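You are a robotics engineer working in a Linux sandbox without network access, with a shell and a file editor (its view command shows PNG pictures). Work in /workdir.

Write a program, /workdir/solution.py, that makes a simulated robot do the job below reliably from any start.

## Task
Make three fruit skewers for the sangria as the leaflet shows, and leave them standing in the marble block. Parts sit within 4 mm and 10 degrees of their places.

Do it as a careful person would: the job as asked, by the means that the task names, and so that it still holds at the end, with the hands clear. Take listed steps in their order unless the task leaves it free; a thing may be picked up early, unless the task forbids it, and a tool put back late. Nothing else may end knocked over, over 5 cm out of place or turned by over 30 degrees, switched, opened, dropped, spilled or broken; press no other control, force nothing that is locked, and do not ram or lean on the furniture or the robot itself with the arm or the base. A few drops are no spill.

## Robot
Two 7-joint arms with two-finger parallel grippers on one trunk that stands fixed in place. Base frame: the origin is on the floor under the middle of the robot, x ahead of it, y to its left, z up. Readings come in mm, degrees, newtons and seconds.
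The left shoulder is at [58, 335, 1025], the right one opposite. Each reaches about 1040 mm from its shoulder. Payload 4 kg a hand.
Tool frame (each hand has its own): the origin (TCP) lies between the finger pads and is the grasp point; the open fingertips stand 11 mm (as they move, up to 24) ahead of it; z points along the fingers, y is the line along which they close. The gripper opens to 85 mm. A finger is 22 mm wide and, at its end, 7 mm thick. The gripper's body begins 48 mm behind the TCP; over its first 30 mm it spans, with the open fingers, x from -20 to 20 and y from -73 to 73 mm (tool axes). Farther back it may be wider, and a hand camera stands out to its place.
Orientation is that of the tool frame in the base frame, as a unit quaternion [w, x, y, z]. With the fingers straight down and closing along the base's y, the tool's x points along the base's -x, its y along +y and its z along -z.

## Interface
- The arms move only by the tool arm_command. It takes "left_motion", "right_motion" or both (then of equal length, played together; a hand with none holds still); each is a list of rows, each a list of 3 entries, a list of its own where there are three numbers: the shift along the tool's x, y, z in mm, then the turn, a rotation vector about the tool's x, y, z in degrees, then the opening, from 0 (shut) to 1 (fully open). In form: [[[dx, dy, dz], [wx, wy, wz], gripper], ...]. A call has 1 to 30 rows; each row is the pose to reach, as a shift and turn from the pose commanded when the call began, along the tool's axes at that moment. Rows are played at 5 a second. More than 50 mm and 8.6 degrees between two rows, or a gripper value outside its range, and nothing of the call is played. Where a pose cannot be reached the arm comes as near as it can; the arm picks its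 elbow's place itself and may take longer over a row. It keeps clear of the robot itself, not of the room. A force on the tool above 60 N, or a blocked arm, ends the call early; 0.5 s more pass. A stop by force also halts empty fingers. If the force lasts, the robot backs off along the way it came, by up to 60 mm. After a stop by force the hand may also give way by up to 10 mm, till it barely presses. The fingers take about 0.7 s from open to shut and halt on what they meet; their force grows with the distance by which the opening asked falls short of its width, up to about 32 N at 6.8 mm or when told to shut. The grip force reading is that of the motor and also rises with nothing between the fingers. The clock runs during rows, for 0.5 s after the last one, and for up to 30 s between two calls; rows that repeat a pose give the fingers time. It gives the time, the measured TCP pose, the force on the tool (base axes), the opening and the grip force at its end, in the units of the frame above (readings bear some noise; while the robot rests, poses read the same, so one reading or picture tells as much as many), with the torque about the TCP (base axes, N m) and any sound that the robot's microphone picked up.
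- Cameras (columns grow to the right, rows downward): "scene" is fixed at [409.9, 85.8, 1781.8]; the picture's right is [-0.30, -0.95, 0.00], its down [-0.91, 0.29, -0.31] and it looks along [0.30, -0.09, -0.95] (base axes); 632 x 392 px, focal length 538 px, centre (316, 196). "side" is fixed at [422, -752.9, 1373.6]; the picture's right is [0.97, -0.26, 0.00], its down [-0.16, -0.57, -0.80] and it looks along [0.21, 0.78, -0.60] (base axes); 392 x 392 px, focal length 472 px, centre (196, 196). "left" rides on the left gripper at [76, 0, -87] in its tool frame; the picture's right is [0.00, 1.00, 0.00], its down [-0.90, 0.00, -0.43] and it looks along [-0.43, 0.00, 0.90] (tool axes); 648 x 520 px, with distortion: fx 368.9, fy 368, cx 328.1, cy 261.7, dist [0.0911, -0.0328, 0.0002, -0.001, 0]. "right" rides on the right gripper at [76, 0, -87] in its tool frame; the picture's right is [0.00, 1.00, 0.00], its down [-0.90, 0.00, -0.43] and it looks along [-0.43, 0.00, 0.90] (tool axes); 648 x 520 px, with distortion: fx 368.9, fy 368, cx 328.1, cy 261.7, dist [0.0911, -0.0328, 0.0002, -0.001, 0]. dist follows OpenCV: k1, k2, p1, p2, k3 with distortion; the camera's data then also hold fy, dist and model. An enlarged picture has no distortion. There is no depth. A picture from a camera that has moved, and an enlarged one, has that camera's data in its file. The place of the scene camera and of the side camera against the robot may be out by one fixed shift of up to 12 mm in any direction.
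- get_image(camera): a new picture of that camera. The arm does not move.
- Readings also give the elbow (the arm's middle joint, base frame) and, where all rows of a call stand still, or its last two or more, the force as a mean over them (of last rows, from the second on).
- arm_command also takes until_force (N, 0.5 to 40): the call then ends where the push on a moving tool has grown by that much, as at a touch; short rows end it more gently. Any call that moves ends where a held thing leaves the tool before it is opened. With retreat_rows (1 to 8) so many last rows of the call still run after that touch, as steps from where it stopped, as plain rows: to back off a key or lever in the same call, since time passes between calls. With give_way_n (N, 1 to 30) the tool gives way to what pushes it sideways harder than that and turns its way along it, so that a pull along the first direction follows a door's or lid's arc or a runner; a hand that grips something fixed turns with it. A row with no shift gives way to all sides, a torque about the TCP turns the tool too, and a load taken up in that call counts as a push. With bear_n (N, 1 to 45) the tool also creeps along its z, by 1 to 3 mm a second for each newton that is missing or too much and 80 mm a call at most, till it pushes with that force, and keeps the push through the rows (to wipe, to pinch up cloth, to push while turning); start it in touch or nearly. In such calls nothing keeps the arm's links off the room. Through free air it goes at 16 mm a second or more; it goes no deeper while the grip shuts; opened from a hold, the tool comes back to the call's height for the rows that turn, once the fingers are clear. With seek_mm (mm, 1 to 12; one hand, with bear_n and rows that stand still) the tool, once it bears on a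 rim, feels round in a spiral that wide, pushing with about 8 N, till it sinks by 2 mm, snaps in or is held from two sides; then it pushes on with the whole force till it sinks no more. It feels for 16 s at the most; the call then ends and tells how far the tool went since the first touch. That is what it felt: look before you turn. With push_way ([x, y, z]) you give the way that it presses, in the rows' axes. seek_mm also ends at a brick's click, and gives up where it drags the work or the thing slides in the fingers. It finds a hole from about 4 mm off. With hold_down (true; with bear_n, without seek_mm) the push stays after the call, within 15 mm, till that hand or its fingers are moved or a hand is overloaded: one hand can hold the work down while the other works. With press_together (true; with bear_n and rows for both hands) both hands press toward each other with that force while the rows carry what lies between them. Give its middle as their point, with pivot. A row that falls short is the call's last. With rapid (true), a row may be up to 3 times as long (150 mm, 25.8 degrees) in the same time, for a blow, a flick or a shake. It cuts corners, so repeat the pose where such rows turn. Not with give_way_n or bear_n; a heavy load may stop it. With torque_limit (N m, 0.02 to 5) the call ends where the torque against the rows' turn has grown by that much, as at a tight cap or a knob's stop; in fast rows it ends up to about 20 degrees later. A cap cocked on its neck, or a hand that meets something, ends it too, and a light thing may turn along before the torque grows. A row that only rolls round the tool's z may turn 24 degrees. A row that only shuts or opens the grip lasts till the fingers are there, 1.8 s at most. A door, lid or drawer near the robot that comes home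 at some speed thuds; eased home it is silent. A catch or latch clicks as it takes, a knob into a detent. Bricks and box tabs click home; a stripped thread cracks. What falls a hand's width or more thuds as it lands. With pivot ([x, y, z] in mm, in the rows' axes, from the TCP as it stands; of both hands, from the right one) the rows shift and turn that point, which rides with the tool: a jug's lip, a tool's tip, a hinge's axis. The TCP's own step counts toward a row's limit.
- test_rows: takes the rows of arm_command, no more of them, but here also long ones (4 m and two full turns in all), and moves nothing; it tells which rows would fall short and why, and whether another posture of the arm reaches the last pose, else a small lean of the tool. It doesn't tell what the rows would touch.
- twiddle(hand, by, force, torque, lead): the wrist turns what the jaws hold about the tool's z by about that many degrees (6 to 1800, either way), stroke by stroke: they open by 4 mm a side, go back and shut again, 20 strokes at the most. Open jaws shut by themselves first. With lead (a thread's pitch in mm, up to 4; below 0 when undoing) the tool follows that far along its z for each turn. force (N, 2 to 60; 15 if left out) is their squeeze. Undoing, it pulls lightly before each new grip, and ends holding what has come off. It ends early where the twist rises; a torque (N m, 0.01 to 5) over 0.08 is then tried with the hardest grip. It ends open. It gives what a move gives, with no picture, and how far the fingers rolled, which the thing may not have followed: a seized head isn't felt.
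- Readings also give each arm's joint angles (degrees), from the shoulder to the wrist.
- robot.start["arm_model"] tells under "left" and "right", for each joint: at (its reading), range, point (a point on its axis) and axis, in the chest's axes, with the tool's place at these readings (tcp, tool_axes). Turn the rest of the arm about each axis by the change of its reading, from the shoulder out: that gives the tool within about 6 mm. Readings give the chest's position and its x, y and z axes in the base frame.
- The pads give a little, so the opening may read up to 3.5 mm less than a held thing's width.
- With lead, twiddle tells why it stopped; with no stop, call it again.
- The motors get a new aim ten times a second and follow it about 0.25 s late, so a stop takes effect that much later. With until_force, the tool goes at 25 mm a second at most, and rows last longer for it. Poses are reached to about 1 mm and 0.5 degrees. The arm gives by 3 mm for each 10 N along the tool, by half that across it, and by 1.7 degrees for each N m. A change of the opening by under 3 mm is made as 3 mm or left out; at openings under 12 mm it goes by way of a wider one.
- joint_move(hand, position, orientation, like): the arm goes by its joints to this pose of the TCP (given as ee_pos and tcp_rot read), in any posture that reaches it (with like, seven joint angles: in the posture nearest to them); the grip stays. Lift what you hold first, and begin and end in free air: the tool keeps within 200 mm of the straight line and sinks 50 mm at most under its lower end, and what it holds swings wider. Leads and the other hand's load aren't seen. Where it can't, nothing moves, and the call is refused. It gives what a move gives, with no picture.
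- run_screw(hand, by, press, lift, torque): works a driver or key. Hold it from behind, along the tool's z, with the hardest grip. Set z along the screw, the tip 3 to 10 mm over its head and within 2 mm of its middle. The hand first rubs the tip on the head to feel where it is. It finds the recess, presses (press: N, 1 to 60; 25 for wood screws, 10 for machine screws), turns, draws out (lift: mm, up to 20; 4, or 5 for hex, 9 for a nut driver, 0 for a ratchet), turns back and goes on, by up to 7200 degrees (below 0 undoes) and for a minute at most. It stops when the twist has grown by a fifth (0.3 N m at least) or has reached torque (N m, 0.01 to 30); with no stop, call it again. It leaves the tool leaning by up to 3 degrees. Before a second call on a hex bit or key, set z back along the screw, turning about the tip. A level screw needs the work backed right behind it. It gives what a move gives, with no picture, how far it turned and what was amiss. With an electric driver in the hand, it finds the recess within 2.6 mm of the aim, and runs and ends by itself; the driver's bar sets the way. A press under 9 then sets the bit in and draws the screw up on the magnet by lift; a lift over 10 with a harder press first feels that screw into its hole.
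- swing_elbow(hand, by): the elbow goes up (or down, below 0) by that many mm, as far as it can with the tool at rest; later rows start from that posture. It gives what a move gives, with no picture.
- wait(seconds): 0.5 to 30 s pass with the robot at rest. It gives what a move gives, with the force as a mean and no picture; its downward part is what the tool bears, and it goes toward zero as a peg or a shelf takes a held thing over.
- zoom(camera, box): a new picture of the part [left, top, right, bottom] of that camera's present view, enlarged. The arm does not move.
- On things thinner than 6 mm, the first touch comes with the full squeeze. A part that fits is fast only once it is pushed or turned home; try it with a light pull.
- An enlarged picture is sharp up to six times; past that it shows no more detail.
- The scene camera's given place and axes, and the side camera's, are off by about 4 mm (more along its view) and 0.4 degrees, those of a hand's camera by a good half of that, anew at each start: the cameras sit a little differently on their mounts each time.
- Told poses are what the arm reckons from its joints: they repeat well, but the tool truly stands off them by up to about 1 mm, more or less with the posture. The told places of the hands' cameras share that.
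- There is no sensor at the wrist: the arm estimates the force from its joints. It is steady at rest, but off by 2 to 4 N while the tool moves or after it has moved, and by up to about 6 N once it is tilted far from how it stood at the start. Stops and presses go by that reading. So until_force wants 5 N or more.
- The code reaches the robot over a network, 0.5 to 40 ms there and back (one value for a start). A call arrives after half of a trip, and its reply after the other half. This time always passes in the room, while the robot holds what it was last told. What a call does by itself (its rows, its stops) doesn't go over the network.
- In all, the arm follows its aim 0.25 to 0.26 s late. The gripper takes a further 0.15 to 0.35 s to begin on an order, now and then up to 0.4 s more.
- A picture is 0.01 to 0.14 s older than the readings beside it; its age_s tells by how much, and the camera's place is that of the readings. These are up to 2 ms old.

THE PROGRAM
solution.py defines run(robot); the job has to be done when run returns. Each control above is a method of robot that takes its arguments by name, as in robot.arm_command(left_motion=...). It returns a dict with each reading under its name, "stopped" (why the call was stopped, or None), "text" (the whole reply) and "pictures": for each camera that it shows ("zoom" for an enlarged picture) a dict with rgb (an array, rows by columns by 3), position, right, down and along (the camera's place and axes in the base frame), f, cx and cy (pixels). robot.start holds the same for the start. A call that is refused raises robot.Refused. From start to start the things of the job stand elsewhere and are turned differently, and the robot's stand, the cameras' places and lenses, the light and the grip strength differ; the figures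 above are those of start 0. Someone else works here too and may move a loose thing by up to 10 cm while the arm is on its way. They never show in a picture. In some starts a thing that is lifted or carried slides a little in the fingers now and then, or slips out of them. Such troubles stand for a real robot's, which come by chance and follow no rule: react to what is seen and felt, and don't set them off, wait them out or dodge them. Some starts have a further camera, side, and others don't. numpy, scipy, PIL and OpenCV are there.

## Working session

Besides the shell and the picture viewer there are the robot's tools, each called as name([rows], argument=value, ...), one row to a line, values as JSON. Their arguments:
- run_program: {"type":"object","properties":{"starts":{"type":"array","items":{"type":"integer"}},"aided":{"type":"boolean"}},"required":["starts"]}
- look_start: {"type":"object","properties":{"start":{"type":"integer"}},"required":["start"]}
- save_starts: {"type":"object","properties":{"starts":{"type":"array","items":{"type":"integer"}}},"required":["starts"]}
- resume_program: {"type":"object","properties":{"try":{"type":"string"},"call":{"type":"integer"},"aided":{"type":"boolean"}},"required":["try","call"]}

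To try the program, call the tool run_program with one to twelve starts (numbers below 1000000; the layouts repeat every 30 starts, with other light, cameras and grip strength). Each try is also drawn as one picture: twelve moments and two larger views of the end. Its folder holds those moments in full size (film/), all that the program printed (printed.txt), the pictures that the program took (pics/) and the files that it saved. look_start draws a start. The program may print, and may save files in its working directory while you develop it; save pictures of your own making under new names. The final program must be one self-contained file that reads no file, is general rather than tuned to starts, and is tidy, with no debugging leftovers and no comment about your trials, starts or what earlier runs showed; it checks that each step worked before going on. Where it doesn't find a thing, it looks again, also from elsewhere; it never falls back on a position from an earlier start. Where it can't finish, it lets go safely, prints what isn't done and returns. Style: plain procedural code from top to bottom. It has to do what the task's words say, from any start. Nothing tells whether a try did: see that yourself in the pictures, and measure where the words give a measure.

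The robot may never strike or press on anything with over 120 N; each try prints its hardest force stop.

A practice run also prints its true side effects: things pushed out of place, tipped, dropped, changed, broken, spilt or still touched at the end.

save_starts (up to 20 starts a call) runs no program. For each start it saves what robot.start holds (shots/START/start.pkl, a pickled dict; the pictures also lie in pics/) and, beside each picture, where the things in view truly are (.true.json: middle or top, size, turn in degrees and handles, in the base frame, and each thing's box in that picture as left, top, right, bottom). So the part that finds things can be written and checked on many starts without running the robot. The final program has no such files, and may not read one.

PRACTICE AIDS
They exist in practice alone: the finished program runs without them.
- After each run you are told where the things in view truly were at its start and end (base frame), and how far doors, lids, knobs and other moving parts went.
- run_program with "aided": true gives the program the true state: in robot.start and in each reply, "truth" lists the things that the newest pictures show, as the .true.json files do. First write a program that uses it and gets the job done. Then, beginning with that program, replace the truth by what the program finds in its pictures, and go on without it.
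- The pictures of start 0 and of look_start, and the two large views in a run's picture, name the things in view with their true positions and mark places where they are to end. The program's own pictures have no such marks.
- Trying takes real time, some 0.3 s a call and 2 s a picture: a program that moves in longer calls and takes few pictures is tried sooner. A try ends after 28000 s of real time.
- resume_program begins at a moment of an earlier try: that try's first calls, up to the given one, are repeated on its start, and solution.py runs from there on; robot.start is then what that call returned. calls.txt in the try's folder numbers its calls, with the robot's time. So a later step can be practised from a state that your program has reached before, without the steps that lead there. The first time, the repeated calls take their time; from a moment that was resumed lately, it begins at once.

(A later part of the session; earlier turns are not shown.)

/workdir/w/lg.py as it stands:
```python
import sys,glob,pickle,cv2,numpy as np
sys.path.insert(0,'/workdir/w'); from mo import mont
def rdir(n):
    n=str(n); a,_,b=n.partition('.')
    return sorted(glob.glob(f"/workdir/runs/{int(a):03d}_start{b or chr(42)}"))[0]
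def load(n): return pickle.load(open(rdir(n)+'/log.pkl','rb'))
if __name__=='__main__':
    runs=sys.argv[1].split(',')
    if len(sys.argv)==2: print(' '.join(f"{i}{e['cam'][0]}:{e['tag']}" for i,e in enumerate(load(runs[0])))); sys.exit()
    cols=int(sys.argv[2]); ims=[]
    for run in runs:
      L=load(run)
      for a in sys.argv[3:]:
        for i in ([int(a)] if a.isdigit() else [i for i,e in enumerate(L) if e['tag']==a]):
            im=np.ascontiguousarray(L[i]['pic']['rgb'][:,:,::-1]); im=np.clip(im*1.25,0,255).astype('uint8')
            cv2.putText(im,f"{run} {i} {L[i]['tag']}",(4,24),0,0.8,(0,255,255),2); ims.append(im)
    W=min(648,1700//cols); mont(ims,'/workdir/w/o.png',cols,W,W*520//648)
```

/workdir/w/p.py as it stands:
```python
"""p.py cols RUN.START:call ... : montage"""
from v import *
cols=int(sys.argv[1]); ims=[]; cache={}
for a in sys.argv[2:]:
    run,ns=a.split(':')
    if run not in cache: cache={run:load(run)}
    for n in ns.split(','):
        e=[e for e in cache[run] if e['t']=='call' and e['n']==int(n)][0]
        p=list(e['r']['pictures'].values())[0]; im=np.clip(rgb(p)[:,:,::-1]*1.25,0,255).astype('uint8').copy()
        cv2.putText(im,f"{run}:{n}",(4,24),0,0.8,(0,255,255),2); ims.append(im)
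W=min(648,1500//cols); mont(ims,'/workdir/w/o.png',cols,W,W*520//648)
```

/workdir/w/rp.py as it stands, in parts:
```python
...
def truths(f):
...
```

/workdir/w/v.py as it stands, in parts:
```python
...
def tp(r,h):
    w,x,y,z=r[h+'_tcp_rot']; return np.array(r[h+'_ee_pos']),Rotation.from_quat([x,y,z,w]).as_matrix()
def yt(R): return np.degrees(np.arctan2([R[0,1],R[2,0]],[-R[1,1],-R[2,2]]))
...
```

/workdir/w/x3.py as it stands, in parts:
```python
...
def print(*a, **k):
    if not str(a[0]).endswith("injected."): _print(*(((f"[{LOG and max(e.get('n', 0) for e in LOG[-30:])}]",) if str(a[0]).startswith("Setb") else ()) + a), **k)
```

run_program(starts=[0,3,5,6,7,8], aided=true)

```text
start 0: the program ran to its end; ended at 4483 s after 2589 calls; force stops 0; side effects: none; picture: runs/017_start0/film.png
truly, at the start (base frame, mm): marble block middle [756.0, 5.0, 759.0], turned -83.0 degrees; bamboo skewer middle [573.0, -12.0, 748.0], turned 84.0 degrees; orange wheel middle [774.0, -240.0, 755.0], turned 45.0 degrees; melon ball middle [604.0, 325.0, 761.0], turned 151.0 degrees; lemon wheel middle [775.0, 310.0, 755.0], turned -20.0 degrees; cored strawberry middle [611.0, -350.0, 764.0], turned -105.0 degrees; bamboo skewer middle [630.0, -41.0, 748.0], turned -85.0 degrees; orange wheel middle [598.0, -255.0, 755.0], turned -5.0 degrees; melon ball middle [687.0, 319.0, 761.0], turned -43.0 degrees; lemon wheel middle [681.0, 221.0, 755.0], turned -86.0 degrees; cored strawberry middle [598.0, 232.0, 764.0], turned 130.0 degrees; bamboo skewer middle [672.0, -12.0, 748.0], turned 92.0 degrees; orange wheel middle [695.0, -342.0, 755.0], turned -20.0 degrees; melon ball middle [767.0, 218.0, 761.0], turned 103.0 degrees; lemon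 wheel middle [689.0, -251.0, 755.0], turned 83.0 degrees; cored strawberry middle [781.0, -341.0, 764.0], turned -110.0 degrees
truly, at the end (base frame, mm): marble block middle [756.0, 5.0, 759.0], turned -83.0 degrees; bamboo skewer middle [747.0, 82.0, 840.0], turned 7.0 degrees; orange wheel middle [747.0, 81.0, 824.0], turned 3.0 degrees; melon ball middle [746.0, 81.0, 842.0], turned -153.0 degrees; lemon wheel middle [747.0, 82.0, 861.0], turned 36.0 degrees; cored strawberry middle [611.0, -350.0, 764.0], turned -105.0 degrees; bamboo skewer middle [617.0, 52.0, 748.0], turned -90.0 degrees; orange wheel middle [598.0, -255.0, 755.0], turned -5.0 degrees; melon ball middle [687.0, 319.0, 761.0], turned -43.0 degrees; lemon wheel middle [681.0, 221.0, 755.0], turned -86.0 degrees; cored strawberry middle [746.0, 82.0, 882.0], turned -172.0 degrees; bamboo skewer middle [649.0, -41.0, 748.0], turned 8.0 degrees; orange wheel middle [695.0, -342.0, 755.0], turned -20.0 degrees; melon ball middle [767.0, 218.0, 761.0], turned 103.0 degrees; lemon wheel middle [689.0, -251.0, 755.0], turned 83.0 degrees; cored strawberry middle [781.0, -341.0, 764.0], turned -110.0 degrees
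p 0.0
[61] inject skewer stand_skewer [640.   9. 858.] [ 7. 68.] op 16.1
[99] inject skewer stand_skewer/travel [650.   9. 818.] [-74.  -7.] op 0.0
[226] Setback with the skewer for socket 2: the skewer does not come to lie as it should.
[323] Setback with the skewer for socket 2: the skewer does not come to lie as it should.
[420] Setback with the skewer for socket 2: the skewer does not come to lie as it should.
[518] Setback with the skewer for socket 2: the skewer does not come to lie as it should.
[614] Setback with the skewer for socket 2: the skewer does not come to lie as it should.
[710] Setback with the skewer for socket 2: the skewer does not come to lie as it should.
[808] Setback with the skewer for socket 2: the skewer does not come to lie as it should.
[904] Setback with the skewer for socket 2: the skewer does not come to lie as it should.
[1001] Setback with the skewer for socket 2: the skewer does not come to lie as it should.
[1097] Setback with the skewer for socket 2: the skewer does not come to lie as it should.
[1193] Setback with the skewer for socket 2: the skewer does not come to lie as it should.
[1291] Setback with the skewer for socket 2: the skewer does not come to lie as it should.
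[1389] Setback with the skewer for socket 3: the skewer does not come to lie as it should.
[1484] Setback with the skewer for socket 3: the skewer does not come to lie as it should.
[1581] Setback with the skewer for socket 3: the skewer does not come to lie as it should.
[1678] Setback with the skewer for socket 3: the skewer does not come to lie as it should.
[1774] Setback with the skewer for socket 3: the skewer does not come to lie as it should.
[1871] Setback with the skewer for socket 3: the skewer does not come to lie as it should.
[1969] Setback with the skewer for socket 3: the skewer does not come to lie as it should.
[2066] Setback with the skewer for socket 3: the skewer does not come to lie as it should.
[2163] Setback with the skewer for socket 3: the skewer does not come to lie as it should.
[2260] Setback with the skewer for socket 3: the skewer does not come to lie as it should.
[2357] Setback with the skewer for socket 3: the skewer does not come to lie as it should.
[2453] Setback with the skewer for socket 3: the skewer does not come to lie as it should.
Skewer 1: done
Skewer 2: not done, it lacks skewer, orange, melon, lemon, strawberry
Skewer 3: not done, it lacks skewer, orange, melon, lemon, strawberry
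calls 2589 real 2241

start 3: the program ran to its end; ended at 1343 s after 824 calls; force stops 0; side effects: none; picture: runs/017_start3/film.png
truly, at the start (base frame, mm): marble block middle [782.0, -14.0, 759.0], turned -88.0 degrees; bamboo skewer middle [572.0, -17.0, 748.0], turned 103.0 degrees; orange wheel middle [763.0, -233.0, 755.0], turned 39.0 degrees; melon ball middle [605.0, 326.0, 761.0], turned 157.0 degrees; lemon wheel middle [777.0, 330.0, 755.0], turned -14.0 degrees; cored strawberry middle [589.0, -323.0, 764.0], turned -111.0 degrees; bamboo skewer middle [635.0, -43.0, 748.0], turned -92.0 degrees; orange wheel middle [588.0, -227.0, 755.0], turned -12.0 degrees; melon ball middle [689.0, 329.0, 761.0], turned -37.0 degrees; lemon wheel middle [693.0, 231.0, 755.0], turned -80.0 degrees; cored strawberry middle [610.0, 233.0, 764.0], turned 137.0 degrees; bamboo skewer middle [711.0, 48.0, 748.0], turned 91.0 degrees; orange wheel middle [674.0, -325.0, 755.0], turned -27.0 degrees; melon ball middle [779.0, 237.0, 761.0], turned 109.0 degrees; lemon wheel middle [678.0, -234.0, 755.0], turned 77.0 degrees; cored strawberry middle [759.0, -334.0, 764.0], turned -116.0 degrees
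truly, at the end (base frame, mm): marble block middle [782.0, -14.0, 759.0], turned -88.0 degrees; bamboo skewer middle [780.0, 65.0, 840.0], turned 1.0 degrees; orange wheel middle [784.0, -90.0, 824.0], turned -9.0 degrees; melon ball middle [781.0, 64.0, 842.0], turned -55.0 degrees; lemon wheel middle [781.0, 64.0, 861.0], turned 37.0 degrees; cored strawberry middle [782.0, -13.0, 882.0], turned -160.0 degrees; bamboo skewer middle [784.0, -91.0, 840.0], turned 1.0 degrees; orange wheel middle [781.0, 65.0, 824.0], turned -57.0 degrees; melon ball middle [781.0, -14.0, 842.0], turned 103.0 degrees; lemon wheel middle [782.0, -14.0, 861.0], turned -29.0 degrees; cored strawberry middle [780.0, 65.0, 882.0], turned 170.0 degrees; bamboo skewer middle [782.0, -14.0, 840.0], turned 1.0 degrees; orange wheel middle [783.0, -13.0, 824.0], turned -76.0 degrees; melon ball middle [783.0, -91.0, 842.0], turned 124.0 degrees; lemon wheel middle [783.0, -92.0, 861.0], turned 29.0 degrees; cored strawberry middle [784.0, -91.0, 882.0], turned -163.0 degrees
[28] inject skewer stand_skewer/travel [632. -52. 821.] [68. -1.] op 0.0
[92] inject skewer stand_skewer/lower [765. -14. 833.] [ 2. 80.] op 8.5
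[132] inject skewer stand_skewer [706. -16. 855.] [ 2. 68.] op 0.0
[342] inject melon pick/close_on [683. 334. 817.] [-50.  40.] op 0.0
[396] inject melon thread_fruit/aim_at_pin [751.  63. 957.] [ 2. 40.] op 2.5
[454] Setback with the melon for socket 1: the melon does not go onto the pin.
[712] inject strawberry thread_fruit/aim_at_pin [771.  65. 955.] [ 2. 40.] op 10.5
Skewer 1: done
Skewer 2: done
Skewer 3: done
calls 824 real 806

start 5: the program ran to its end; ended at 1066 s after 662 calls; force stops 0; side effects: none; picture: runs/017_start5/film.png
truly, at the start (base frame, mm): marble block middle [761.0, -6.0, 759.0], turned -97.0 degrees; bamboo skewer middle [571.0, 22.0, 748.0], turned 104.0 degrees; orange wheel middle [773.0, -223.0, 755.0], turned 39.0 degrees; melon ball middle [604.0, 314.0, 761.0], turned 150.0 degrees; lemon wheel middle [775.0, 298.0, 755.0], turned -20.0 degrees; cored strawberry middle [599.0, -313.0, 764.0], turned -112.0 degrees; bamboo skewer middle [626.0, 18.0, 748.0], turned -92.0 degrees; orange wheel middle [598.0, -217.0, 755.0], turned -12.0 degrees; melon ball middle [687.0, 308.0, 761.0], turned -44.0 degrees; lemon wheel middle [680.0, 209.0, 755.0], turned -86.0 degrees; cored strawberry middle [598.0, 221.0, 764.0], turned 130.0 degrees; bamboo skewer middle [683.0, 18.0, 748.0], turned 88.0 degrees; orange wheel middle [684.0, -315.0, 755.0], turned -27.0 degrees; melon ball middle [766.0, 205.0, 761.0], turned 103.0 degrees; lemon wheel middle [688.0, -224.0, 755.0], turned 77.0 degrees; cored strawberry middle [769.0, -324.0, 764.0], turned -116.0 degrees
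truly, at the end (base frame, mm): marble block middle [761.0, -6.0, 759.0], turned -97.0 degrees; bamboo skewer middle [752.0, -83.0, 840.0], turned 173.0 degrees; orange wheel middle [760.0, -5.0, 824.0], turned -19.0 degrees; melon ball middle [770.0, 72.0, 842.0], turned -169.0 degrees; lemon wheel middle [770.0, 72.0, 861.0], turned 19.0 degrees; cored strawberry middle [761.0, -5.0, 882.0], turned -167.0 degrees; bamboo skewer middle [761.0, -6.0, 840.0], turned -7.0 degrees; orange wheel middle [771.0, 72.0, 824.0], turned -68.0 degrees; melon ball middle [761.0, -7.0, 842.0], turned 5.0 degrees; lemon wheel middle [761.0, -6.0, 861.0], turned -43.0 degrees; cored strawberry middle [770.0, 72.0, 882.0], turned 168.0 degrees; bamboo skewer middle [770.0, 72.0, 840.0], turned -7.0 degrees; orange wheel middle [752.0, -83.0, 824.0], turned -83.0 degrees; melon ball middle [752.0, -84.0, 842.0], turned 147.0 degrees; lemon wheel middle [751.0, -83.0, 861.0], turned 17.0 degrees; cored strawberry middle [751.0, -83.0, 882.0], turned -174.0 degrees
[77] inject skewer pick/close_on [564.  53. 809.] [-76. -22.] op 3.5
[110] inject skewer stand_skewer [716. -79. 856.] [-7. 68.] op 3.5
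[149] inject skewer stand_skewer [639. -50. 860.] [-7. 68.] op 3.5
[302] inject melon pick/close_on [598. 320. 804.] [-50.  40.] op 0.0
[375] inject melon thread_fruit/lower [752.  -5. 957.] [-7. 40.] op 0.0
[541] inject strawberry thread_fruit/lower [763.  72. 933.] [-6. 40.] op 27.2
[608] inject strawberry thread_fruit/travel [ 629. -258.  817.] [35. 40.] op 0.0
Skewer 1: done
Skewer 2: done
Skewer 3: done
calls 662 real 650

start 6: the program ran to its end; ended at 1088 s after 676 calls; force stops 0; side effects: none; picture: runs/017_start6/film.png
truly, at the start (base frame, mm): marble block middle [759.0, 28.0, 759.0], turned -97.0 degrees; bamboo skewer middle [568.0, -27.0, 748.0], turned 88.0 degrees; orange wheel middle [776.0, -226.0, 755.0], turned 44.0 degrees; melon ball middle [608.0, 338.0, 761.0], turned 152.0 degrees; lemon wheel middle [779.0, 326.0, 755.0], turned -19.0 degrees; cored strawberry middle [611.0, -332.0, 764.0], turned -106.0 degrees; bamboo skewer middle [614.0, 49.0, 748.0], turned -92.0 degrees; orange wheel middle [601.0, -237.0, 755.0], turned -6.0 degrees; melon ball middle [691.0, 334.0, 761.0], turned -42.0 degrees; lemon wheel middle [687.0, 235.0, 755.0], turned -85.0 degrees; cored strawberry middle [604.0, 245.0, 764.0], turned 131.0 degrees; bamboo skewer middle [656.0, 39.0, 748.0], turned 89.0 degrees; orange wheel middle [696.0, -326.0, 755.0], turned -21.0 degrees; melon ball middle [773.0, 234.0, 761.0], turned 104.0 degrees; lemon wheel middle [691.0, -235.0, 755.0], turned 82.0 degrees; cored strawberry middle [781.0, -327.0, 764.0], turned -111.0 degrees
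truly, at the end (base frame, mm): marble block middle [759.0, 28.0, 759.0], turned -97.0 degrees; bamboo skewer middle [749.0, -49.0, 840.0], turned -7.0 degrees; orange wheel middle [768.0, 105.0, 824.0], turned -15.0 degrees; melon ball middle [748.0, -50.0, 842.0], turned -37.0 degrees; lemon wheel middle [768.0, 106.0, 861.0], turned 23.0 degrees; cored strawberry middle [748.0, -48.0, 882.0], turned -167.0 degrees; bamboo skewer middle [758.0, 29.0, 840.0], turned -7.0 degrees; orange wheel middle [757.0, 29.0, 824.0], turned -61.0 degrees; melon ball middle [767.0, 106.0, 842.0], turned 2.0 degrees; lemon wheel middle [758.0, 29.0, 861.0], turned -42.0 degrees; cored strawberry middle [768.0, 107.0, 882.0], turned -144.0 degrees; bamboo skewer middle [767.0, 106.0, 840.0], turned -7.0 degrees; orange wheel middle [748.0, -49.0, 824.0], turned -77.0 degrees; melon ball middle [757.0, 29.0, 842.0], turned 155.0 degrees; lemon wheel middle [749.0, -49.0, 861.0], turned 156.0 degrees; cored strawberry middle [758.0, 29.0, 882.0], turned -168.0 degrees
[104] inject orange pick/close_on [ 772. -229.  813.] [50. 40.] op 0.0
[228] inject melon thread_fruit [646. 121. 913.] [-7. 40.] op 16.4
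[297] inject melon thread_fruit/aim_at_pin [750.  30. 958.] [-7. 40.] op 0.0
[447] inject lemon thread_fruit/lower [742. -48. 947.] [-7. 40.] op 41.6
[520] inject strawberry thread_fruit/travel [646. 121. 817.] [-6. 40.] op 0.0
[560] inject strawberry thread_fruit/lower [760. 107. 943.] [-7. 40.] op 2.4
[624] Setback with the strawberry for socket 3: the strawberry slipped out of the fingers.
Skewer 1: done
Skewer 2: done
Skewer 3: done
calls 676 real 666

start 7: the program ran to its end; ended at 1206 s after 742 calls; force stops 0; side effects: none; picture: runs/017_start7/film.png
truly, at the start (base frame, mm): marble block middle [771.0, 3.0, 759.0], turned -89.0 degrees; bamboo skewer middle [575.0, 53.0, 748.0], turned 90.0 degrees; orange wheel middle [772.0, -233.0, 755.0], turned 34.0 degrees; melon ball middle [606.0, 317.0, 761.0], turned 155.0 degrees; lemon wheel middle [778.0, 315.0, 755.0], turned -16.0 degrees; cored strawberry middle [591.0, -309.0, 764.0], turned -116.0 degrees; bamboo skewer middle [637.0, 21.0, 748.0], turned -89.0 degrees; orange wheel middle [598.0, -213.0, 755.0], turned -17.0 degrees; melon ball middle [690.0, 318.0, 761.0], turned -39.0 degrees; lemon wheel middle [691.0, 219.0, 755.0], turned -82.0 degrees; cored strawberry middle [608.0, 224.0, 764.0], turned 135.0 degrees; bamboo skewer middle [686.0, 1.0, 748.0], turned 88.0 degrees; orange wheel middle [676.0, -317.0, 755.0], turned -32.0 degrees; melon ball middle [777.0, 222.0, 761.0], turned 107.0 degrees; lemon wheel middle [687.0, -227.0, 755.0], turned 72.0 degrees; cored strawberry middle [759.0, -334.0, 764.0], turned -121.0 degrees
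truly, at the end (base frame, mm): marble block middle [771.0, 3.0, 759.0], turned -89.0 degrees; bamboo skewer middle [773.0, -74.0, 840.0], turned 1.0 degrees; orange wheel middle [772.0, 3.0, 824.0], turned 93.0 degrees; melon ball middle [770.0, 82.0, 842.0], turned -167.0 degrees; lemon wheel middle [770.0, 83.0, 861.0], turned 37.0 degrees; cored strawberry middle [771.0, 3.0, 882.0], turned -164.0 degrees; bamboo skewer middle [770.0, 82.0, 840.0], turned 1.0 degrees; orange wheel middle [770.0, 83.0, 824.0], turned -65.0 degrees; melon ball middle [771.0, -74.0, 842.0], turned 44.0 degrees; lemon wheel middle [771.0, 2.0, 861.0], turned -30.0 degrees; cored strawberry middle [770.0, 83.0, 882.0], turned 71.0 degrees; bamboo skewer middle [771.0, 3.0, 840.0], turned 91.0 degrees; orange wheel middle [773.0, -75.0, 824.0], turned -81.0 degrees; melon ball middle [771.0, 2.0, 842.0], turned 159.0 degrees; lemon wheel middle [773.0, -74.0, 861.0], turned -29.0 degrees; cored strawberry middle [773.0, -75.0, 882.0], turned -170.0 degrees
[28] inject skewer stand_skewer/travel [644. -11. 842.] [-35.  33.] op 0.0
[61] inject skewer pick/put_down/travel [681. -32. 851.] [137.   0.] op 0.0
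[116] inject skewer stand_skewer/lower [752.  82. 845.] [ 1. 68.] op 4.5
[262] inject orange thread_fruit/travel [ 651. -190.  815.] [40. 40.] op 34.8
[358] inject melon thread_fruit [648.  82. 960.] [ 1. 40.] op 0.0
[399] inject melon thread_fruit/lower [762.  82. 941.] [ 1. 40.] op 3.2
[562] inject lemon thread_fruit/lower [765. -74. 922.] [ 1. 40.] op 4.5
[599] inject strawberry thread_fruit [648.  80. 865.] [ 1. 40.] op 0.0
[659] inject strawberry thread_fruit/lower [762.  82. 948.] [ 1. 40.] op 5.5
Skewer 1: done
Skewer 2: done
Skewer 3: done
calls 742 real 708

start 8: the program ran to its end; ended at 1304 s after 791 calls; force stops 0; side effects: none; picture: runs/017_start8/film.png
truly, at the start (base frame, mm): marble block middle [774.0, 5.0, 759.0], turned -92.0 degrees; bamboo skewer middle [574.0, -33.0, 748.0], turned 105.0 degrees; orange wheel middle [756.0, -222.0, 755.0], turned 43.0 degrees; melon ball middle [606.0, 317.0, 761.0], turned 150.0 degrees; lemon wheel middle [777.0, 301.0, 755.0], turned -20.0 degrees; cored strawberry middle [589.0, -325.0, 764.0], turned -107.0 degrees; bamboo skewer middle [641.0, 19.0, 748.0], turned -90.0 degrees; orange wheel middle [580.0, -229.0, 755.0], turned -8.0 degrees; melon ball middle [689.0, 311.0, 761.0], turned -44.0 degrees; lemon wheel middle [683.0, 213.0, 755.0], turned -86.0 degrees; cored strawberry middle [600.0, 224.0, 764.0], turned 130.0 degrees; bamboo skewer middle [704.0, -14.0, 748.0], turned 93.0 degrees; orange wheel middle [674.0, -320.0, 755.0], turned -23.0 degrees; melon ball middle [769.0, 209.0, 761.0], turned 103.0 degrees; lemon wheel middle [671.0, -230.0, 755.0], turned 81.0 degrees; cored strawberry middle [759.0, -323.0, 764.0], turned -112.0 degrees
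truly, at the end (base frame, mm): marble block middle [774.0, 5.0, 759.0], turned -92.0 degrees; bamboo skewer middle [774.0, 5.0, 840.0], turned -2.0 degrees; orange wheel middle [777.0, 84.0, 824.0], turned -10.0 degrees; melon ball middle [771.0, -73.0, 842.0], turned -8.0 degrees; lemon wheel middle [777.0, 84.0, 861.0], turned 27.0 degrees; cored strawberry middle [774.0, 6.0, 882.0], turned -160.0 degrees; bamboo skewer middle [772.0, -73.0, 840.0], turned 178.0 degrees; orange wheel middle [774.0, 5.0, 824.0], turned -58.0 degrees; melon ball middle [777.0, 83.0, 842.0], turned 21.0 degrees; lemon wheel middle [774.0, 5.0, 861.0], turned -38.0 degrees; cored strawberry middle [777.0, 84.0, 882.0], turned 28.0 degrees; bamboo skewer middle [777.0, 84.0, 840.0], turned -2.0 degrees; orange wheel middle [771.0, -74.0, 824.0], turned -74.0 degrees; melon ball middle [774.0, 4.0, 842.0], turned 167.0 degrees; lemon wheel middle [772.0, -73.0, 861.0], turned 24.0 degrees; cored strawberry middle [772.0, -73.0, 882.0], turned -165.0 degrees
[53] inject skewer stand_skewer/travel [639.  -3. 813.] [ 80. -12.] op 5.2
[85] inject skewer pick/close_on [566.  -4. 810.] [-76. -22.] op 0.0
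[143] inject skewer pick/put_down/lower [630.   0. 766.] [90. 40.] op 16.0
[176] Setback with the skewer for socket 3: no loose skewer is seen within reach.
[323] inject melon thread_fruit/aim_at_pin [767.  84. 958.] [-2. 40.] op 0.0
[388] inject melon thread_fruit/travel [651. 168. 816.] [-39.  40.] op 0.0
[574] inject lemon thread_fruit/travel [ 653. -234.  816.] [50. 40.] op 0.0
[647] inject strawberry thread_fruit/lower [768.  83. 899.] [-2. 40.] op 31.2
[653] Setback with the strawberry for socket 1: the strawberry slipped out of the fingers.
[665] Setback with the strawberry for socket 1: the block is not seen.
Skewer 1: done
Skewer 2: done
Skewer 3: done
calls 791 real 769
```

```bash
cd /workdir/w; cat > g.py <<'E'
"""g.py RUN.START a b : grasps and put-downs with the true loose things"""
from rp import *
np.set_printoptions(precision=0)
L=load(sys.argv[1]); a=int(sys.argv[2]); b=int(sys.argv[3]); n=0; truth=None; last=None
def T(kind): return [(tuple(int(v) for v in x.raw['centre']),int(x.raw['yaw']),x.raw['tilt']) for x in truths(Record(truth=truth or [])) if x.kind==kind and (abs(x.at[1])<190 or x.raw['tilt'] not in(0,180))and not(x.at[2]>815 and x.raw['tilt']<3)]
for e in L:
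    if e['t']=='call':
        n=e['n']; r=e['r']
        if e['name'] in('get_image',): truth=r.get('truth')
        if a<=n<=b and e['name']=='arm_command':
            h='left' if 'left_motion' in e['kw'] else 'right'; t,R=tp(r,h)
            if e['stack'][-2:]==['set_opening','command'] and 'put_down' in e['stack']: print(n,'   released',h,t,yt(R))
            s=r['stopped'] or ''
            if s and 'as was asked' not in s: print(n,'   STOP',s[:90])
    if not a<=n<=b or e['t']!='fn': continue
    if e['name']=='choose_grasp':
        g=e['out']; d=f"{g.thing.kind} {g.thing.at} yaw {g.thing.yaw:.0f} lean {g.thing.lean} {g.hand} {g.angles} w{g.width} op{g.opening} end {g.end and round(g.end)}"
        if d!=last: print(n,'choose',d,'| true',T(g.thing.kind))
        last=d
    if e['name']=='close_on': print(n,'   closed')
    if e['name']=='check_fingers': print(n,'   check_fingers ->',bool(e['load']))
    if e['name']=='in_place': print(n,'in_place',e['args'],e['out'])
E
timeout 200 python3 g.py 17.0 55 200 | cut -c1-200
```

```text
58    closed
62    check_fingers -> True
73 in_place ['skewer', 0] False
89 choose skewer [659.  43. 740.] yaw 271 lean 0 right [-89. -22.] w16 op30 end None | true [((573, -12, 748), 84, 90), ((630, -41, 748), -85, 90), ((659, -9, 748), 90, 90)]
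91 choose skewer [659.  43. 740.] yaw 270 lean 0 right [-90. -22.] w16 op30 end None | true [((573, -12, 748), 84, 90), ((630, -41, 748), -85, 90), ((659, -9, 748), 90, 90)]
98    closed
99    STOP stopped in row 4 (right hand): the held thing left the tool; the commanded pose is now the
101    check_fingers -> False
104 in_place ['skewer', 0] False
120 choose skewer [579.  39. 740.] yaw 264 lean 0 right [-96. -22.] w16 op30 end None | true [((573, -12, 748), 84, 90), ((630, -41, 748), -85, 90), ((649, -41, 748), 8, 90)]
122 choose skewer [578.  40. 740.] yaw 265 lean 0 right [-95. -22.] w16 op30 end None | true [((573, -12, 748), 84, 90), ((630, -41, 748), -85, 90), ((649, -41, 748), 8, 90)]
129    closed
144 in_place ['skewer', 0] True
146 choose skewer [635. -93. 740.] yaw 95 lean 0 right [ 5. 40.] w60 op74 end 40 | true [((630, -41, 748), -85, 90), ((649, -41, 748), 8, 90)]
148 choose skewer [635. -92. 740.] yaw 95 lean 0 right [ 5. 40.] w60 op74 end 40 | true [((630, -41, 748), -85, 90), ((649, -41, 748), 8, 90)]
154    closed
162 choose skewer [618.  -1. 740.] yaw 90 lean 0 right [ 0. 40.] w60 op74 end 40 | true [((617, 53, 748), -90, 90), ((649, -41, 748), 8, 90)]
164 choose skewer [618.   1. 740.] yaw 90 lean 0 right [ 0. 40.] w60 op74 end 40 | true [((617, 53, 748), -90, 90), ((649, -41, 748), 8, 90)]
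170    closed
179 choose skewer [618.  -1. 740.] yaw 90 lean 0 right [ 0. 40.] w60 op74 end 40 | true [((617, 53, 748), -90, 90), ((649, -41, 748), 8, 90)]
181 choose skewer [618.   1. 740.] yaw 90 lean 0 right [ 0. 40.] w60 op74 end 40 | true [((617, 53, 748), -90, 90), ((649, -41, 748), 8, 90)]
187    closed
195 choose skewer [618.  -1. 740.] yaw 90 lean 0 right [ 0. 40.] w60 op74 end 40 | true [((616, 52, 748), -90, 90), ((649, -41, 748), 8, 90)]
197 choose skewer [617.   0. 740.] yaw 90 lean 0 right [ 0. 40.] w60 op74 end 40 | true [((616, 52, 748), -90, 90), ((649, -41, 748), 8, 90)]
```

```bash
cd /workdir/w; timeout 200 python3 - <<'E'
from rp import *
np.set_printoptions(precision=0)
L=load('17.0'); n=0
for e in L:
    if e['t']=='call': n=e['n']
    if e['t']=='fn' and e['name']=='scan' and 118<=n<=182: print(n,[(t.at,round(t.yaw)) for t in e['things'] if t.kind=='skewer'])
E
timeout 100 python3 v.py 17.0 155 163 | cut -c1-150; timeout 100 python3 p.py 2 17.0:119,148,161,164
```

```text
119 [(array([578.,  40., 740.]), 264), (array([642.,  11., 740.]), 278), (array([634., -89., 740.]), 95)]
119 [(array([636., -93., 740.]), 96), (array([643.,   9., 740.]), 278), (array([579.,  38., 740.]), 264)]
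119 [(array([642.,  11., 740.]), 278), (array([578.,  41., 740.]), 264), (array([636., -93., 740.]), 96)]
119 [(array([642.,  10., 740.]), 278), (array([635., -94., 740.]), 94), (array([579.,  39., 740.]), 264)]
119 [(array([642.,  10., 740.]), 278), (array([635., -94., 740.]), 94), (array([579.,  39., 740.]), 264)]
119 [(array([635., -93., 740.]), 95), (array([642.,  10., 740.]), 278), (array([579.,  39., 740.]), 264)]
122 [(array([578.,  40., 740.]), 265), (array([643.,  11., 740.]), 277), (array([635., -93., 740.]), 95)]
127 [(array([578.,  40., 740.]), 265), (array([643.,  11., 740.]), 277), (array([635., -93., 740.]), 95)]
148 [(array([635., -92., 740.]), 95), (array([643.,  11., 740.]), 277)]
161 [(array([618.,  -1., 740.]), 90), (array([643.,  10., 740.]), 277)]
164 [(array([618.,   1., 740.]), 90), (array([643.,  11., 740.]), 278)]
177 [(array([618.,  -1., 740.]), 90), (array([643.,  10., 740.]), 278)]
181 [(array([618.,   1., 740.]), 90), (array([643.,  11., 740.]), 278)]
155 281s pick/put_down/travel/move r 4 [600.2   0.  807.3] [-0.3 40.1] op 60.0 F [-0.7 -4.   0.9] 
156 285s pick/put_down/lower/move r 20 [600.5  -0.4 762.5] [ 0.1 40.1] op 60.0 F [-1.8 -3.   2.8] stopped in row 18 (right hand): the force on the
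    156 lower < put_down (right, [600.    0.  748.7], 768.66) -> 762.50 (skewer, [ 4.2  0.  22.6]) 
157 286s pick/put_down/move r 1 [599.6  -0.1 763.2] [ 0.  39.7] op 60.0 F [-0.6 -2.1  0.9] 
158 288s pick/put_down/set_opening r 2 [600.1   0.2 763.2] [ 0.1 39.6] op 73.9 F [-1.2 -2.4  1.3] 
159 289s pick/put_down/move r 3 [599.9  -0.5 818.8] [ 0.1 40.2] op 73.9 F [-0.7 -3.9  0.1] 
160 291s pick/put_down/view_from/travel/move r 6 [559.6   0.5 960.4] [-0.2 25.4] op 73.9 F [-1.3 -2.3  0.6] 
161 pick/put_down/view_from/look get_image right
    161 scan < put_down (right) -> None  
    161 put_down < pick () -> None  
162 295s pick/park/travel/move r 9 [ 560.  -328.9  998. ] [ 0.1 25.7] op 73.9 F [-1.2 -2.3  1.5] 
    162 choose_grasp < reach_for (skewer) -> {thing:{kind:skewer, at:[618.  -1. 740.], yaw:90.00, lean:0}, hand:right, angles:[ 0. 40.], position:[600
163 298s pick/reach_for/travel/move r 12 [601.1  -2.8 817.2] [-0.3 39.7] op 73.9 F [-2.1 -3.5  1.6] 
```

```bash
cd /workdir/w; timeout 200 python3 g.py 17.8 80 215 | cut -c1-200; timeout 200 python3 v.py 17.8 644 668 | grep -v fit_edges | cut -c1-180
```

```text
85    STOP stopped in row 4 (right hand): the held thing left the tool; the commanded pose is now the
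87    check_fingers -> False
104 choose skewer [651. -55. 740.] yaw 50 lean 0 right [50. 40.] w16 op30 end 40 | true [((572, -33, 748), 104, 90), ((683, -16, 748), 35, 90)]
106 choose skewer [559.  18. 740.] yaw 286 lean 0 right [-74. -22.] w16 op30 end None | true [((572, -33, 748), 104, 90), ((683, -16, 748), 35, 90)]
108 choose skewer [559.  17. 740.] yaw 284 lean 0 right [-76. -22.] w16 op30 end None | true [((572, -33, 748), 104, 90), ((683, -16, 748), 35, 90)]
115    closed
130 in_place ['skewer', 1] True
131 choose skewer [650. -55. 740.] yaw 50 lean 0 right [50. 40.] w16 op30 end 40 | true [((683, -16, 748), 35, 90)]
139    closed
144    check_fingers -> True
168 choose skewer [631.   7. 740.] yaw 90 lean 0 left [ 90. -22.] w16 op30 end None | true [((629, 59, 748), 90, 90)]
170 choose skewer [629.   8. 740.] yaw 90 lean 0 left [ 90. -22.] w16 op30 end None | true [((629, 59, 748), 90, 90)]
192 choose skewer [564. -32. 740.] yaw 92 lean 0 left [ 92. -22.] w16 op30 end None | true [((561, 21, 748), 93, 90)]
194 choose skewer [561. -30. 740.] yaw 92 lean 0 left [ 92. -22.] w16 op30 end None | true [((561, 21, 748), 93, 90)]
201    closed
644 thread_fruit/aim_at_pin/look_down_bore/look zoom left
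    644 fit_bore < look_down_bore (strawberry, [778.   83.3 929.9], (7, 4, 10)) -> [777.9  83.2 929.6]  
    644 find_tip < aim_at_pin ([778.4  83.2 920. ], 2.80) -> [777.3  83.  920. ]  
    644 aim_at_pin < thread_fruit ([777.8  83.  920. ], (-1.72, 40)) -> [777.3  83.  920. ] (strawberry, [-9.5 -0.  25.4]) 
645 1052s thread_fruit/lower/move l 2 [768.2  83.7 950.6] [-1.8 40.1] op 31.2 F [ 1.5 -0.9  1.2] 
    645 lower < thread_fruit (left, [768.3  83.2 950.6]) -> 950.60 (strawberry, [-9.5 -0.  25.4]) 
646 1055s thread_fruit/lower/move l 11 [768.4  82.8 929.5] [-1.8 40.1] op 31.2 F [ 1.2 -0.6  1. ] 
    646 lower < thread_fruit (left, [768.3  83.2 929.6]) -> 929.50 (strawberry, [-9.5 -0.  25.4]) 
647 1058s thread_fruit/lower/move l 8 [768.1  83.1 899. ] [-1.6 39.8] op 31.2 F [ 2.6 -1.9  4.4] 
648 1059s recover/recover/check_fingers/move l 3 [768.   83.1 899. ] [-1.6 39.8] op 31.2 F [ 2.6 -1.9  4.5] 
    648 check_fingers < recover () -> None (strawberry, [-9.5 -0.  25.4]) 
649 1061s recover/recover l 10 [767.9  83.  959.1] [-1.7 39.6] op 31.2 F [ 2.1 -2.4  0.8] 
650 1064s recover/recover/put_down/travel/move l 8 [579.7  82.3 957.6] [-1.7 39.6] op 31.2 F [ 2.4 -1.6  1.3] 
651 1067s recover/recover/put_down/travel/move l 12 [581.2   0.3 850.7] [-90.1  40. ] op 31.2 F [-1.5  0.1  1.4] 
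652 1068s recover/recover/put_down/travel/move l 2 [629.7   0.  849.5] [-89.9  40. ] op 31.2 F [-0.9 -0.6  1.7] 
653 1069s recover/recover/put_down/travel/move l 2 [630.4   0.3 811.3] [-89.7  39.9] op 0.0 F [-0.5 -1.3  1. ] stopped in row 2 (left hand): the held thing lef
654 1070s recover/recover/check_fingers/move l 3 [630.4   0.2 811.4] [-89.7  40. ] op 0.0 F [-0.6 -1.3  1.1] 
655 1072s recover/recover/check_fingers/set_opening l 2 [630.4   0.2 811.4] [-89.7  40. ] op 30.0 F [-0.6 -1.4  1. ] 
    655 check_fingers < recover () -> None  
656 1074s recover/recover l 10 [630.    0.5 960. ] [-89.9  39.9] op 30.0 F [-0.5 -0.9  0.7] 
657 1078s in_place/travel/move l 13 [672.8  86.1 903.9] [-1.9 54.8] op 30.0 F [ 1.2 -0.4  2. ] 
658 in_place/look get_image left
    658 in_place < add_part (strawberry, 0) -> False  
659 1080s survey/set_opening l 2 [672.7  86.  903.8] [-1.3 54.8] op 85.2 F [ 1.5 -1.1  1.4] 
660 1082s survey/view_from/travel/move l 8 [ 655.4  274.6 1000. ] [-0.5 25.9] op 85.2 F [1.1 0.  1.8] 
661 survey/view_from/look get_image left
662 1084s survey/view_from/travel/move l 6 [585.4 170.1 999.7] [ 0.2 25.4] op 85.2 F [2.2 0.5 0.5] 
663 survey/view_from/look get_image left
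664 1086s survey/view_from/travel/move l 7 [665.9  -0.  960.9] [ 0.2 25.5] op 85.2 F [1.7 0.4 1.4] 
665 survey/view_from/look get_image left
    665 fit_block < find_block () -> None  
    665 fit_block < find_block () -> None  
    665 fit_block < find_block () -> None  
666 1089s in_place/travel/move l 5 [672.   86.4 903.9] [-1.6 55. ] op 85.2 F [ 2.3 -0.1  1.1] 
667 in_place/look get_image left
    667 in_place < add_part (strawberry, 0) -> False  
668 1091s survey/view_from/travel/move l 8 [ 631.   275.1 1001.1] [-0.2 25.5] op 85.2 F [ 1.  -1.4  1.1] 
```

```bash
cd /workdir/w; timeout 200 python3 g.py 17.3 390 500 | cut -c1-200;  timeout 200 python3 v.py 17.3 428 455 | grep -v fit_edges | cut -c1-180
```

```text
390    closed
396    STOP stopped in row 3 (left hand): the held thing left the tool; the commanded pose is now the 
398    check_fingers -> False
401 in_place ['melon', 0] False
417 choose melon [779. 236. 749.] yaw 0 lean 0 left [-50.  40.] w31 op45 end None | true [((619, 38, 755), 18, 96), ((625, -2, 755), -131, 96)]
428    closed
466 in_place ['melon', 0] False
481 choose melon [619.  35. 740.] yaw 0 lean 0 left [-70.  40.] w31 op45 end None | true [((619, 38, 755), 18, 96), ((625, -2, 755), -131, 96), ((631, -58, 752), 71, 0)]
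484 choose melon [619.  37. 740.] yaw 100 lean 84 left [-80.  50.] w31 op45 end -34 | true [((619, 38, 755), 18, 96), ((625, -2, 755), -131, 96), ((631, -58, 752), 71, 0)]
491    closed
500 choose melon [629.  40. 740.] yaw 0 lean 0 left [-70.  40.] w31 op45 end None | true [((630, 40, 752), -127, 180), ((625, -2, 755), -131, 96), ((631, -58, 752), 71, 0)]
428 719s pick/close_on/move l 3 [773.  241.9 816.9] [-49.7  40.2] op 28.0 F [ 0.   3.1 -0.7] 
    428 close_on < pick () -> None (melon, [-9.7 -0.  25.8]) 
    428 pick < add_part (melon) -> None (melon, [-9.7 -0.  25.8]) 
429 721s thread_fruit/travel/move l 5 [656.  241.8 815.8] [-50.2  39.8] op 28.0 F [0.6 2.6 0.6] 
430 724s thread_fruit/travel/move l 8 [655.   59.2 818.8] [ 1.3 39.8] op 28.0 F [-1.2  1.2 -1. ] 
431 726s thread_fruit/move l 7 [655.3  58.8 969.4] [ 1.3 40.4] op 28.0 F [-1.7  1.9 -0.9] 
432 728s thread_fruit/move l 5 [711.7  60.5 969.1] [ 1.3 39.9] op 28.0 F [-2.   1.8  0.4] 
433 thread_fruit/look zoom left
    433 fit_pin < thread_fruit ([779.5  61.3 931.6], 1.35) -> [775.7  63.8 931.6]  
434 thread_fruit/look_down_bore/look zoom left
    434 fit_bore < look_down_bore (melon, [720.8  60.7 943.1], (7, 4, 10)) -> [721.1  60.6 943. ]  
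435 730s thread_fruit/aim_at_pin/move l 5 [766.4  63.6 968. ] [ 1.3 39.9] op 28.0 F [-0.1  1.8  0.5] 
436 thread_fruit/aim_at_pin/look_down_bore/look zoom left
    436 fit_bore < look_down_bore (melon, [775.8  63.7 941.9], (7, 4, 10)) -> [775.8  63.7 941.2]  
    436 find_tip < aim_at_pin ([776.3  63.8 931.6], 2.80) -> [775.5  61.6 931.6]  
437 732s thread_fruit/aim_at_pin/move l 3 [765.7  61.  967.6] [ 1.4 40.2] op 28.0 F [0.3 1.9 0.9] 
438 thread_fruit/aim_at_pin/look_down_bore/look zoom left
    438 fit_bore < look_down_bore (melon, [775.3  61.3 940.9], (7, 4, 10)) -> [775.   61.3 941.9]  
    438 find_tip < aim_at_pin ([775.6  61.4 931.6], 2.80) -> [775.   60.3 931.6]  
    438 aim_at_pin < thread_fruit ([775.7  63.8 931.6], (1.35, 40)) -> [775.   60.3 931.6] (melon, [-9.5  0.1 25.6]) 
439 734s thread_fruit/lower/move l 2 [766.   59.9 963.5] [ 1.4 39.9] op 28.0 F [-0.2  1.9  0.8] 
    439 lower < thread_fruit (left, [765.8  60.2 962.4]) -> 963.50 (melon, [-9.5  0.1 25.6]) 
440 737s thread_fruit/lower/move l 12 [766.2  60.  948.5] [ 1.3 39.9] op 28.0 F [0.2 2.2 2.3] stopped in row 12 (left hand): the force on the 
441 738s thread_fruit/lower/move l 4 [765.8  60.4 948.5] [ 1.2 40.1] op 28.0 F [-0.1  2.4  1.3] stopped in row 4 (left hand): the force on the t
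    441 lower < thread_fruit (left, [765.8  60.2 941.4]) -> 948.50 (melon, [-9.5  0.1 25.6]) 
442 739s thread_fruit/move l 2 [765.6  60.7 966.4] [ 1.8 40. ] op 28.0 F [-0.6  1.3 -2.4] 
443 740s thread_fruit/aim_at_pin/move l 3 [766.3  59.8 967.6] [ 1.3 39.8] op 28.0 F [-1.   1.6 -1.8] 
444 thread_fruit/aim_at_pin/look_down_bore/look zoom left
    444 fit_bore < look_down_bore (melon, [775.4  59.9 941.9], (7, 4, 10)) -> [775.7  59.9 941. ]  
    444 find_tip < aim_at_pin ([776.1  60.  931.6], 2.80) -> [776.1  60.4 931.6]  
    444 aim_at_pin < thread_fruit ([775.   60.3 931.6], (1.35, 40)) -> [776.1  60.4 931.6] (melon, [-9.8  0.1 26.4]) 
445 742s thread_fruit/lower/move l 2 [765.6  59.7 963.3] [ 1.3 40.3] op 28.0 F [-0.6  0.9 -0.3] 
    445 lower < thread_fruit (left, [766.6  60.2 963.2]) -> 963.30 (melon, [-9.8  0.1 26.4]) 
446 745s thread_fruit/lower/move l 11 [767.8  61.  948.6] [ 1.2 40.2] op 28.0 F [-1.4  1.7  1.2] stopped in row 11 (left hand): the force on the 
447 746s thread_fruit/lower/move l 4 [766.7  60.  948.4] [ 1.3 40.1] op 28.0 F [-1.2  1.9  6.5] 
    447 lower < thread_fruit (left, [766.6  60.2 942.2]) -> 948.40 (melon, [-9.8  0.1 26.4]) 
448 747s thread_fruit/move l 2 [766.3  60.4 960.9] [ 1.3 39.5] op 28.0 F [-2.3  1.4 -1. ] 
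449 748s thread_fruit/aim_at_pin/move l 3 [765.9  60.1 968.4] [ 1.8 39.8] op 28.0 F [-2.1  1.9 -1.2] 
450 thread_fruit/aim_at_pin/look_down_bore/look zoom left
    450 fit_bore < look_down_bore (melon, [775.3  60.2 941.8], (7, 4, 10)) -> [775.3  60.2 941.6]  
    450 find_tip < aim_at_pin ([775.8  60.3 931.6], 2.80) -> [775.7  60.4 931.6]  
    450 aim_at_pin < thread_fruit ([776.1  60.4 931.6], (1.35, 40)) -> [775.7  60.4 931.6] (melon, [-9.9  0.  26.6]) 
451 749s thread_fruit/lower/move l 2 [766.   60.  963.3] [ 1.3 40.2] op 28.0 F [-1.9  1.4  0.8] 
    451 lower < thread_fruit (left, [766.2  60.2 963.4]) -> 963.30 (melon, [-9.9  0.  26.6]) 
452 752s thread_fruit/lower/move l 11 [767.   59.9 948.4] [ 1.3 40.4] op 28.0 F [-0.6  2.7  1.1] stopped in row 11 (left hand): the force on the 
453 754s thread_fruit/lower/move l 4 [767.3  60.3 948.2] [ 1.3 39.8] op 28.0 F [-0.7  1.7  0.6] stopped in row 4 (left hand): the force on the t
    453 lower < thread_fruit (left, [766.2  60.2 942.4]) -> 948.20 (melon, [-9.9  0.  26.6]) 
454 755s thread_fruit/move l 3 [766.   60.8 968.3] [ 1.3 39.8] op 28.0 F [ 1.   2.2 -1.5] 
455 758s recover/recover/put_down/travel/move l 8 [579.8  60.8 968.4] [ 1.3 39.8] op 28.0 F [0.  1.4 0.4] 
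```

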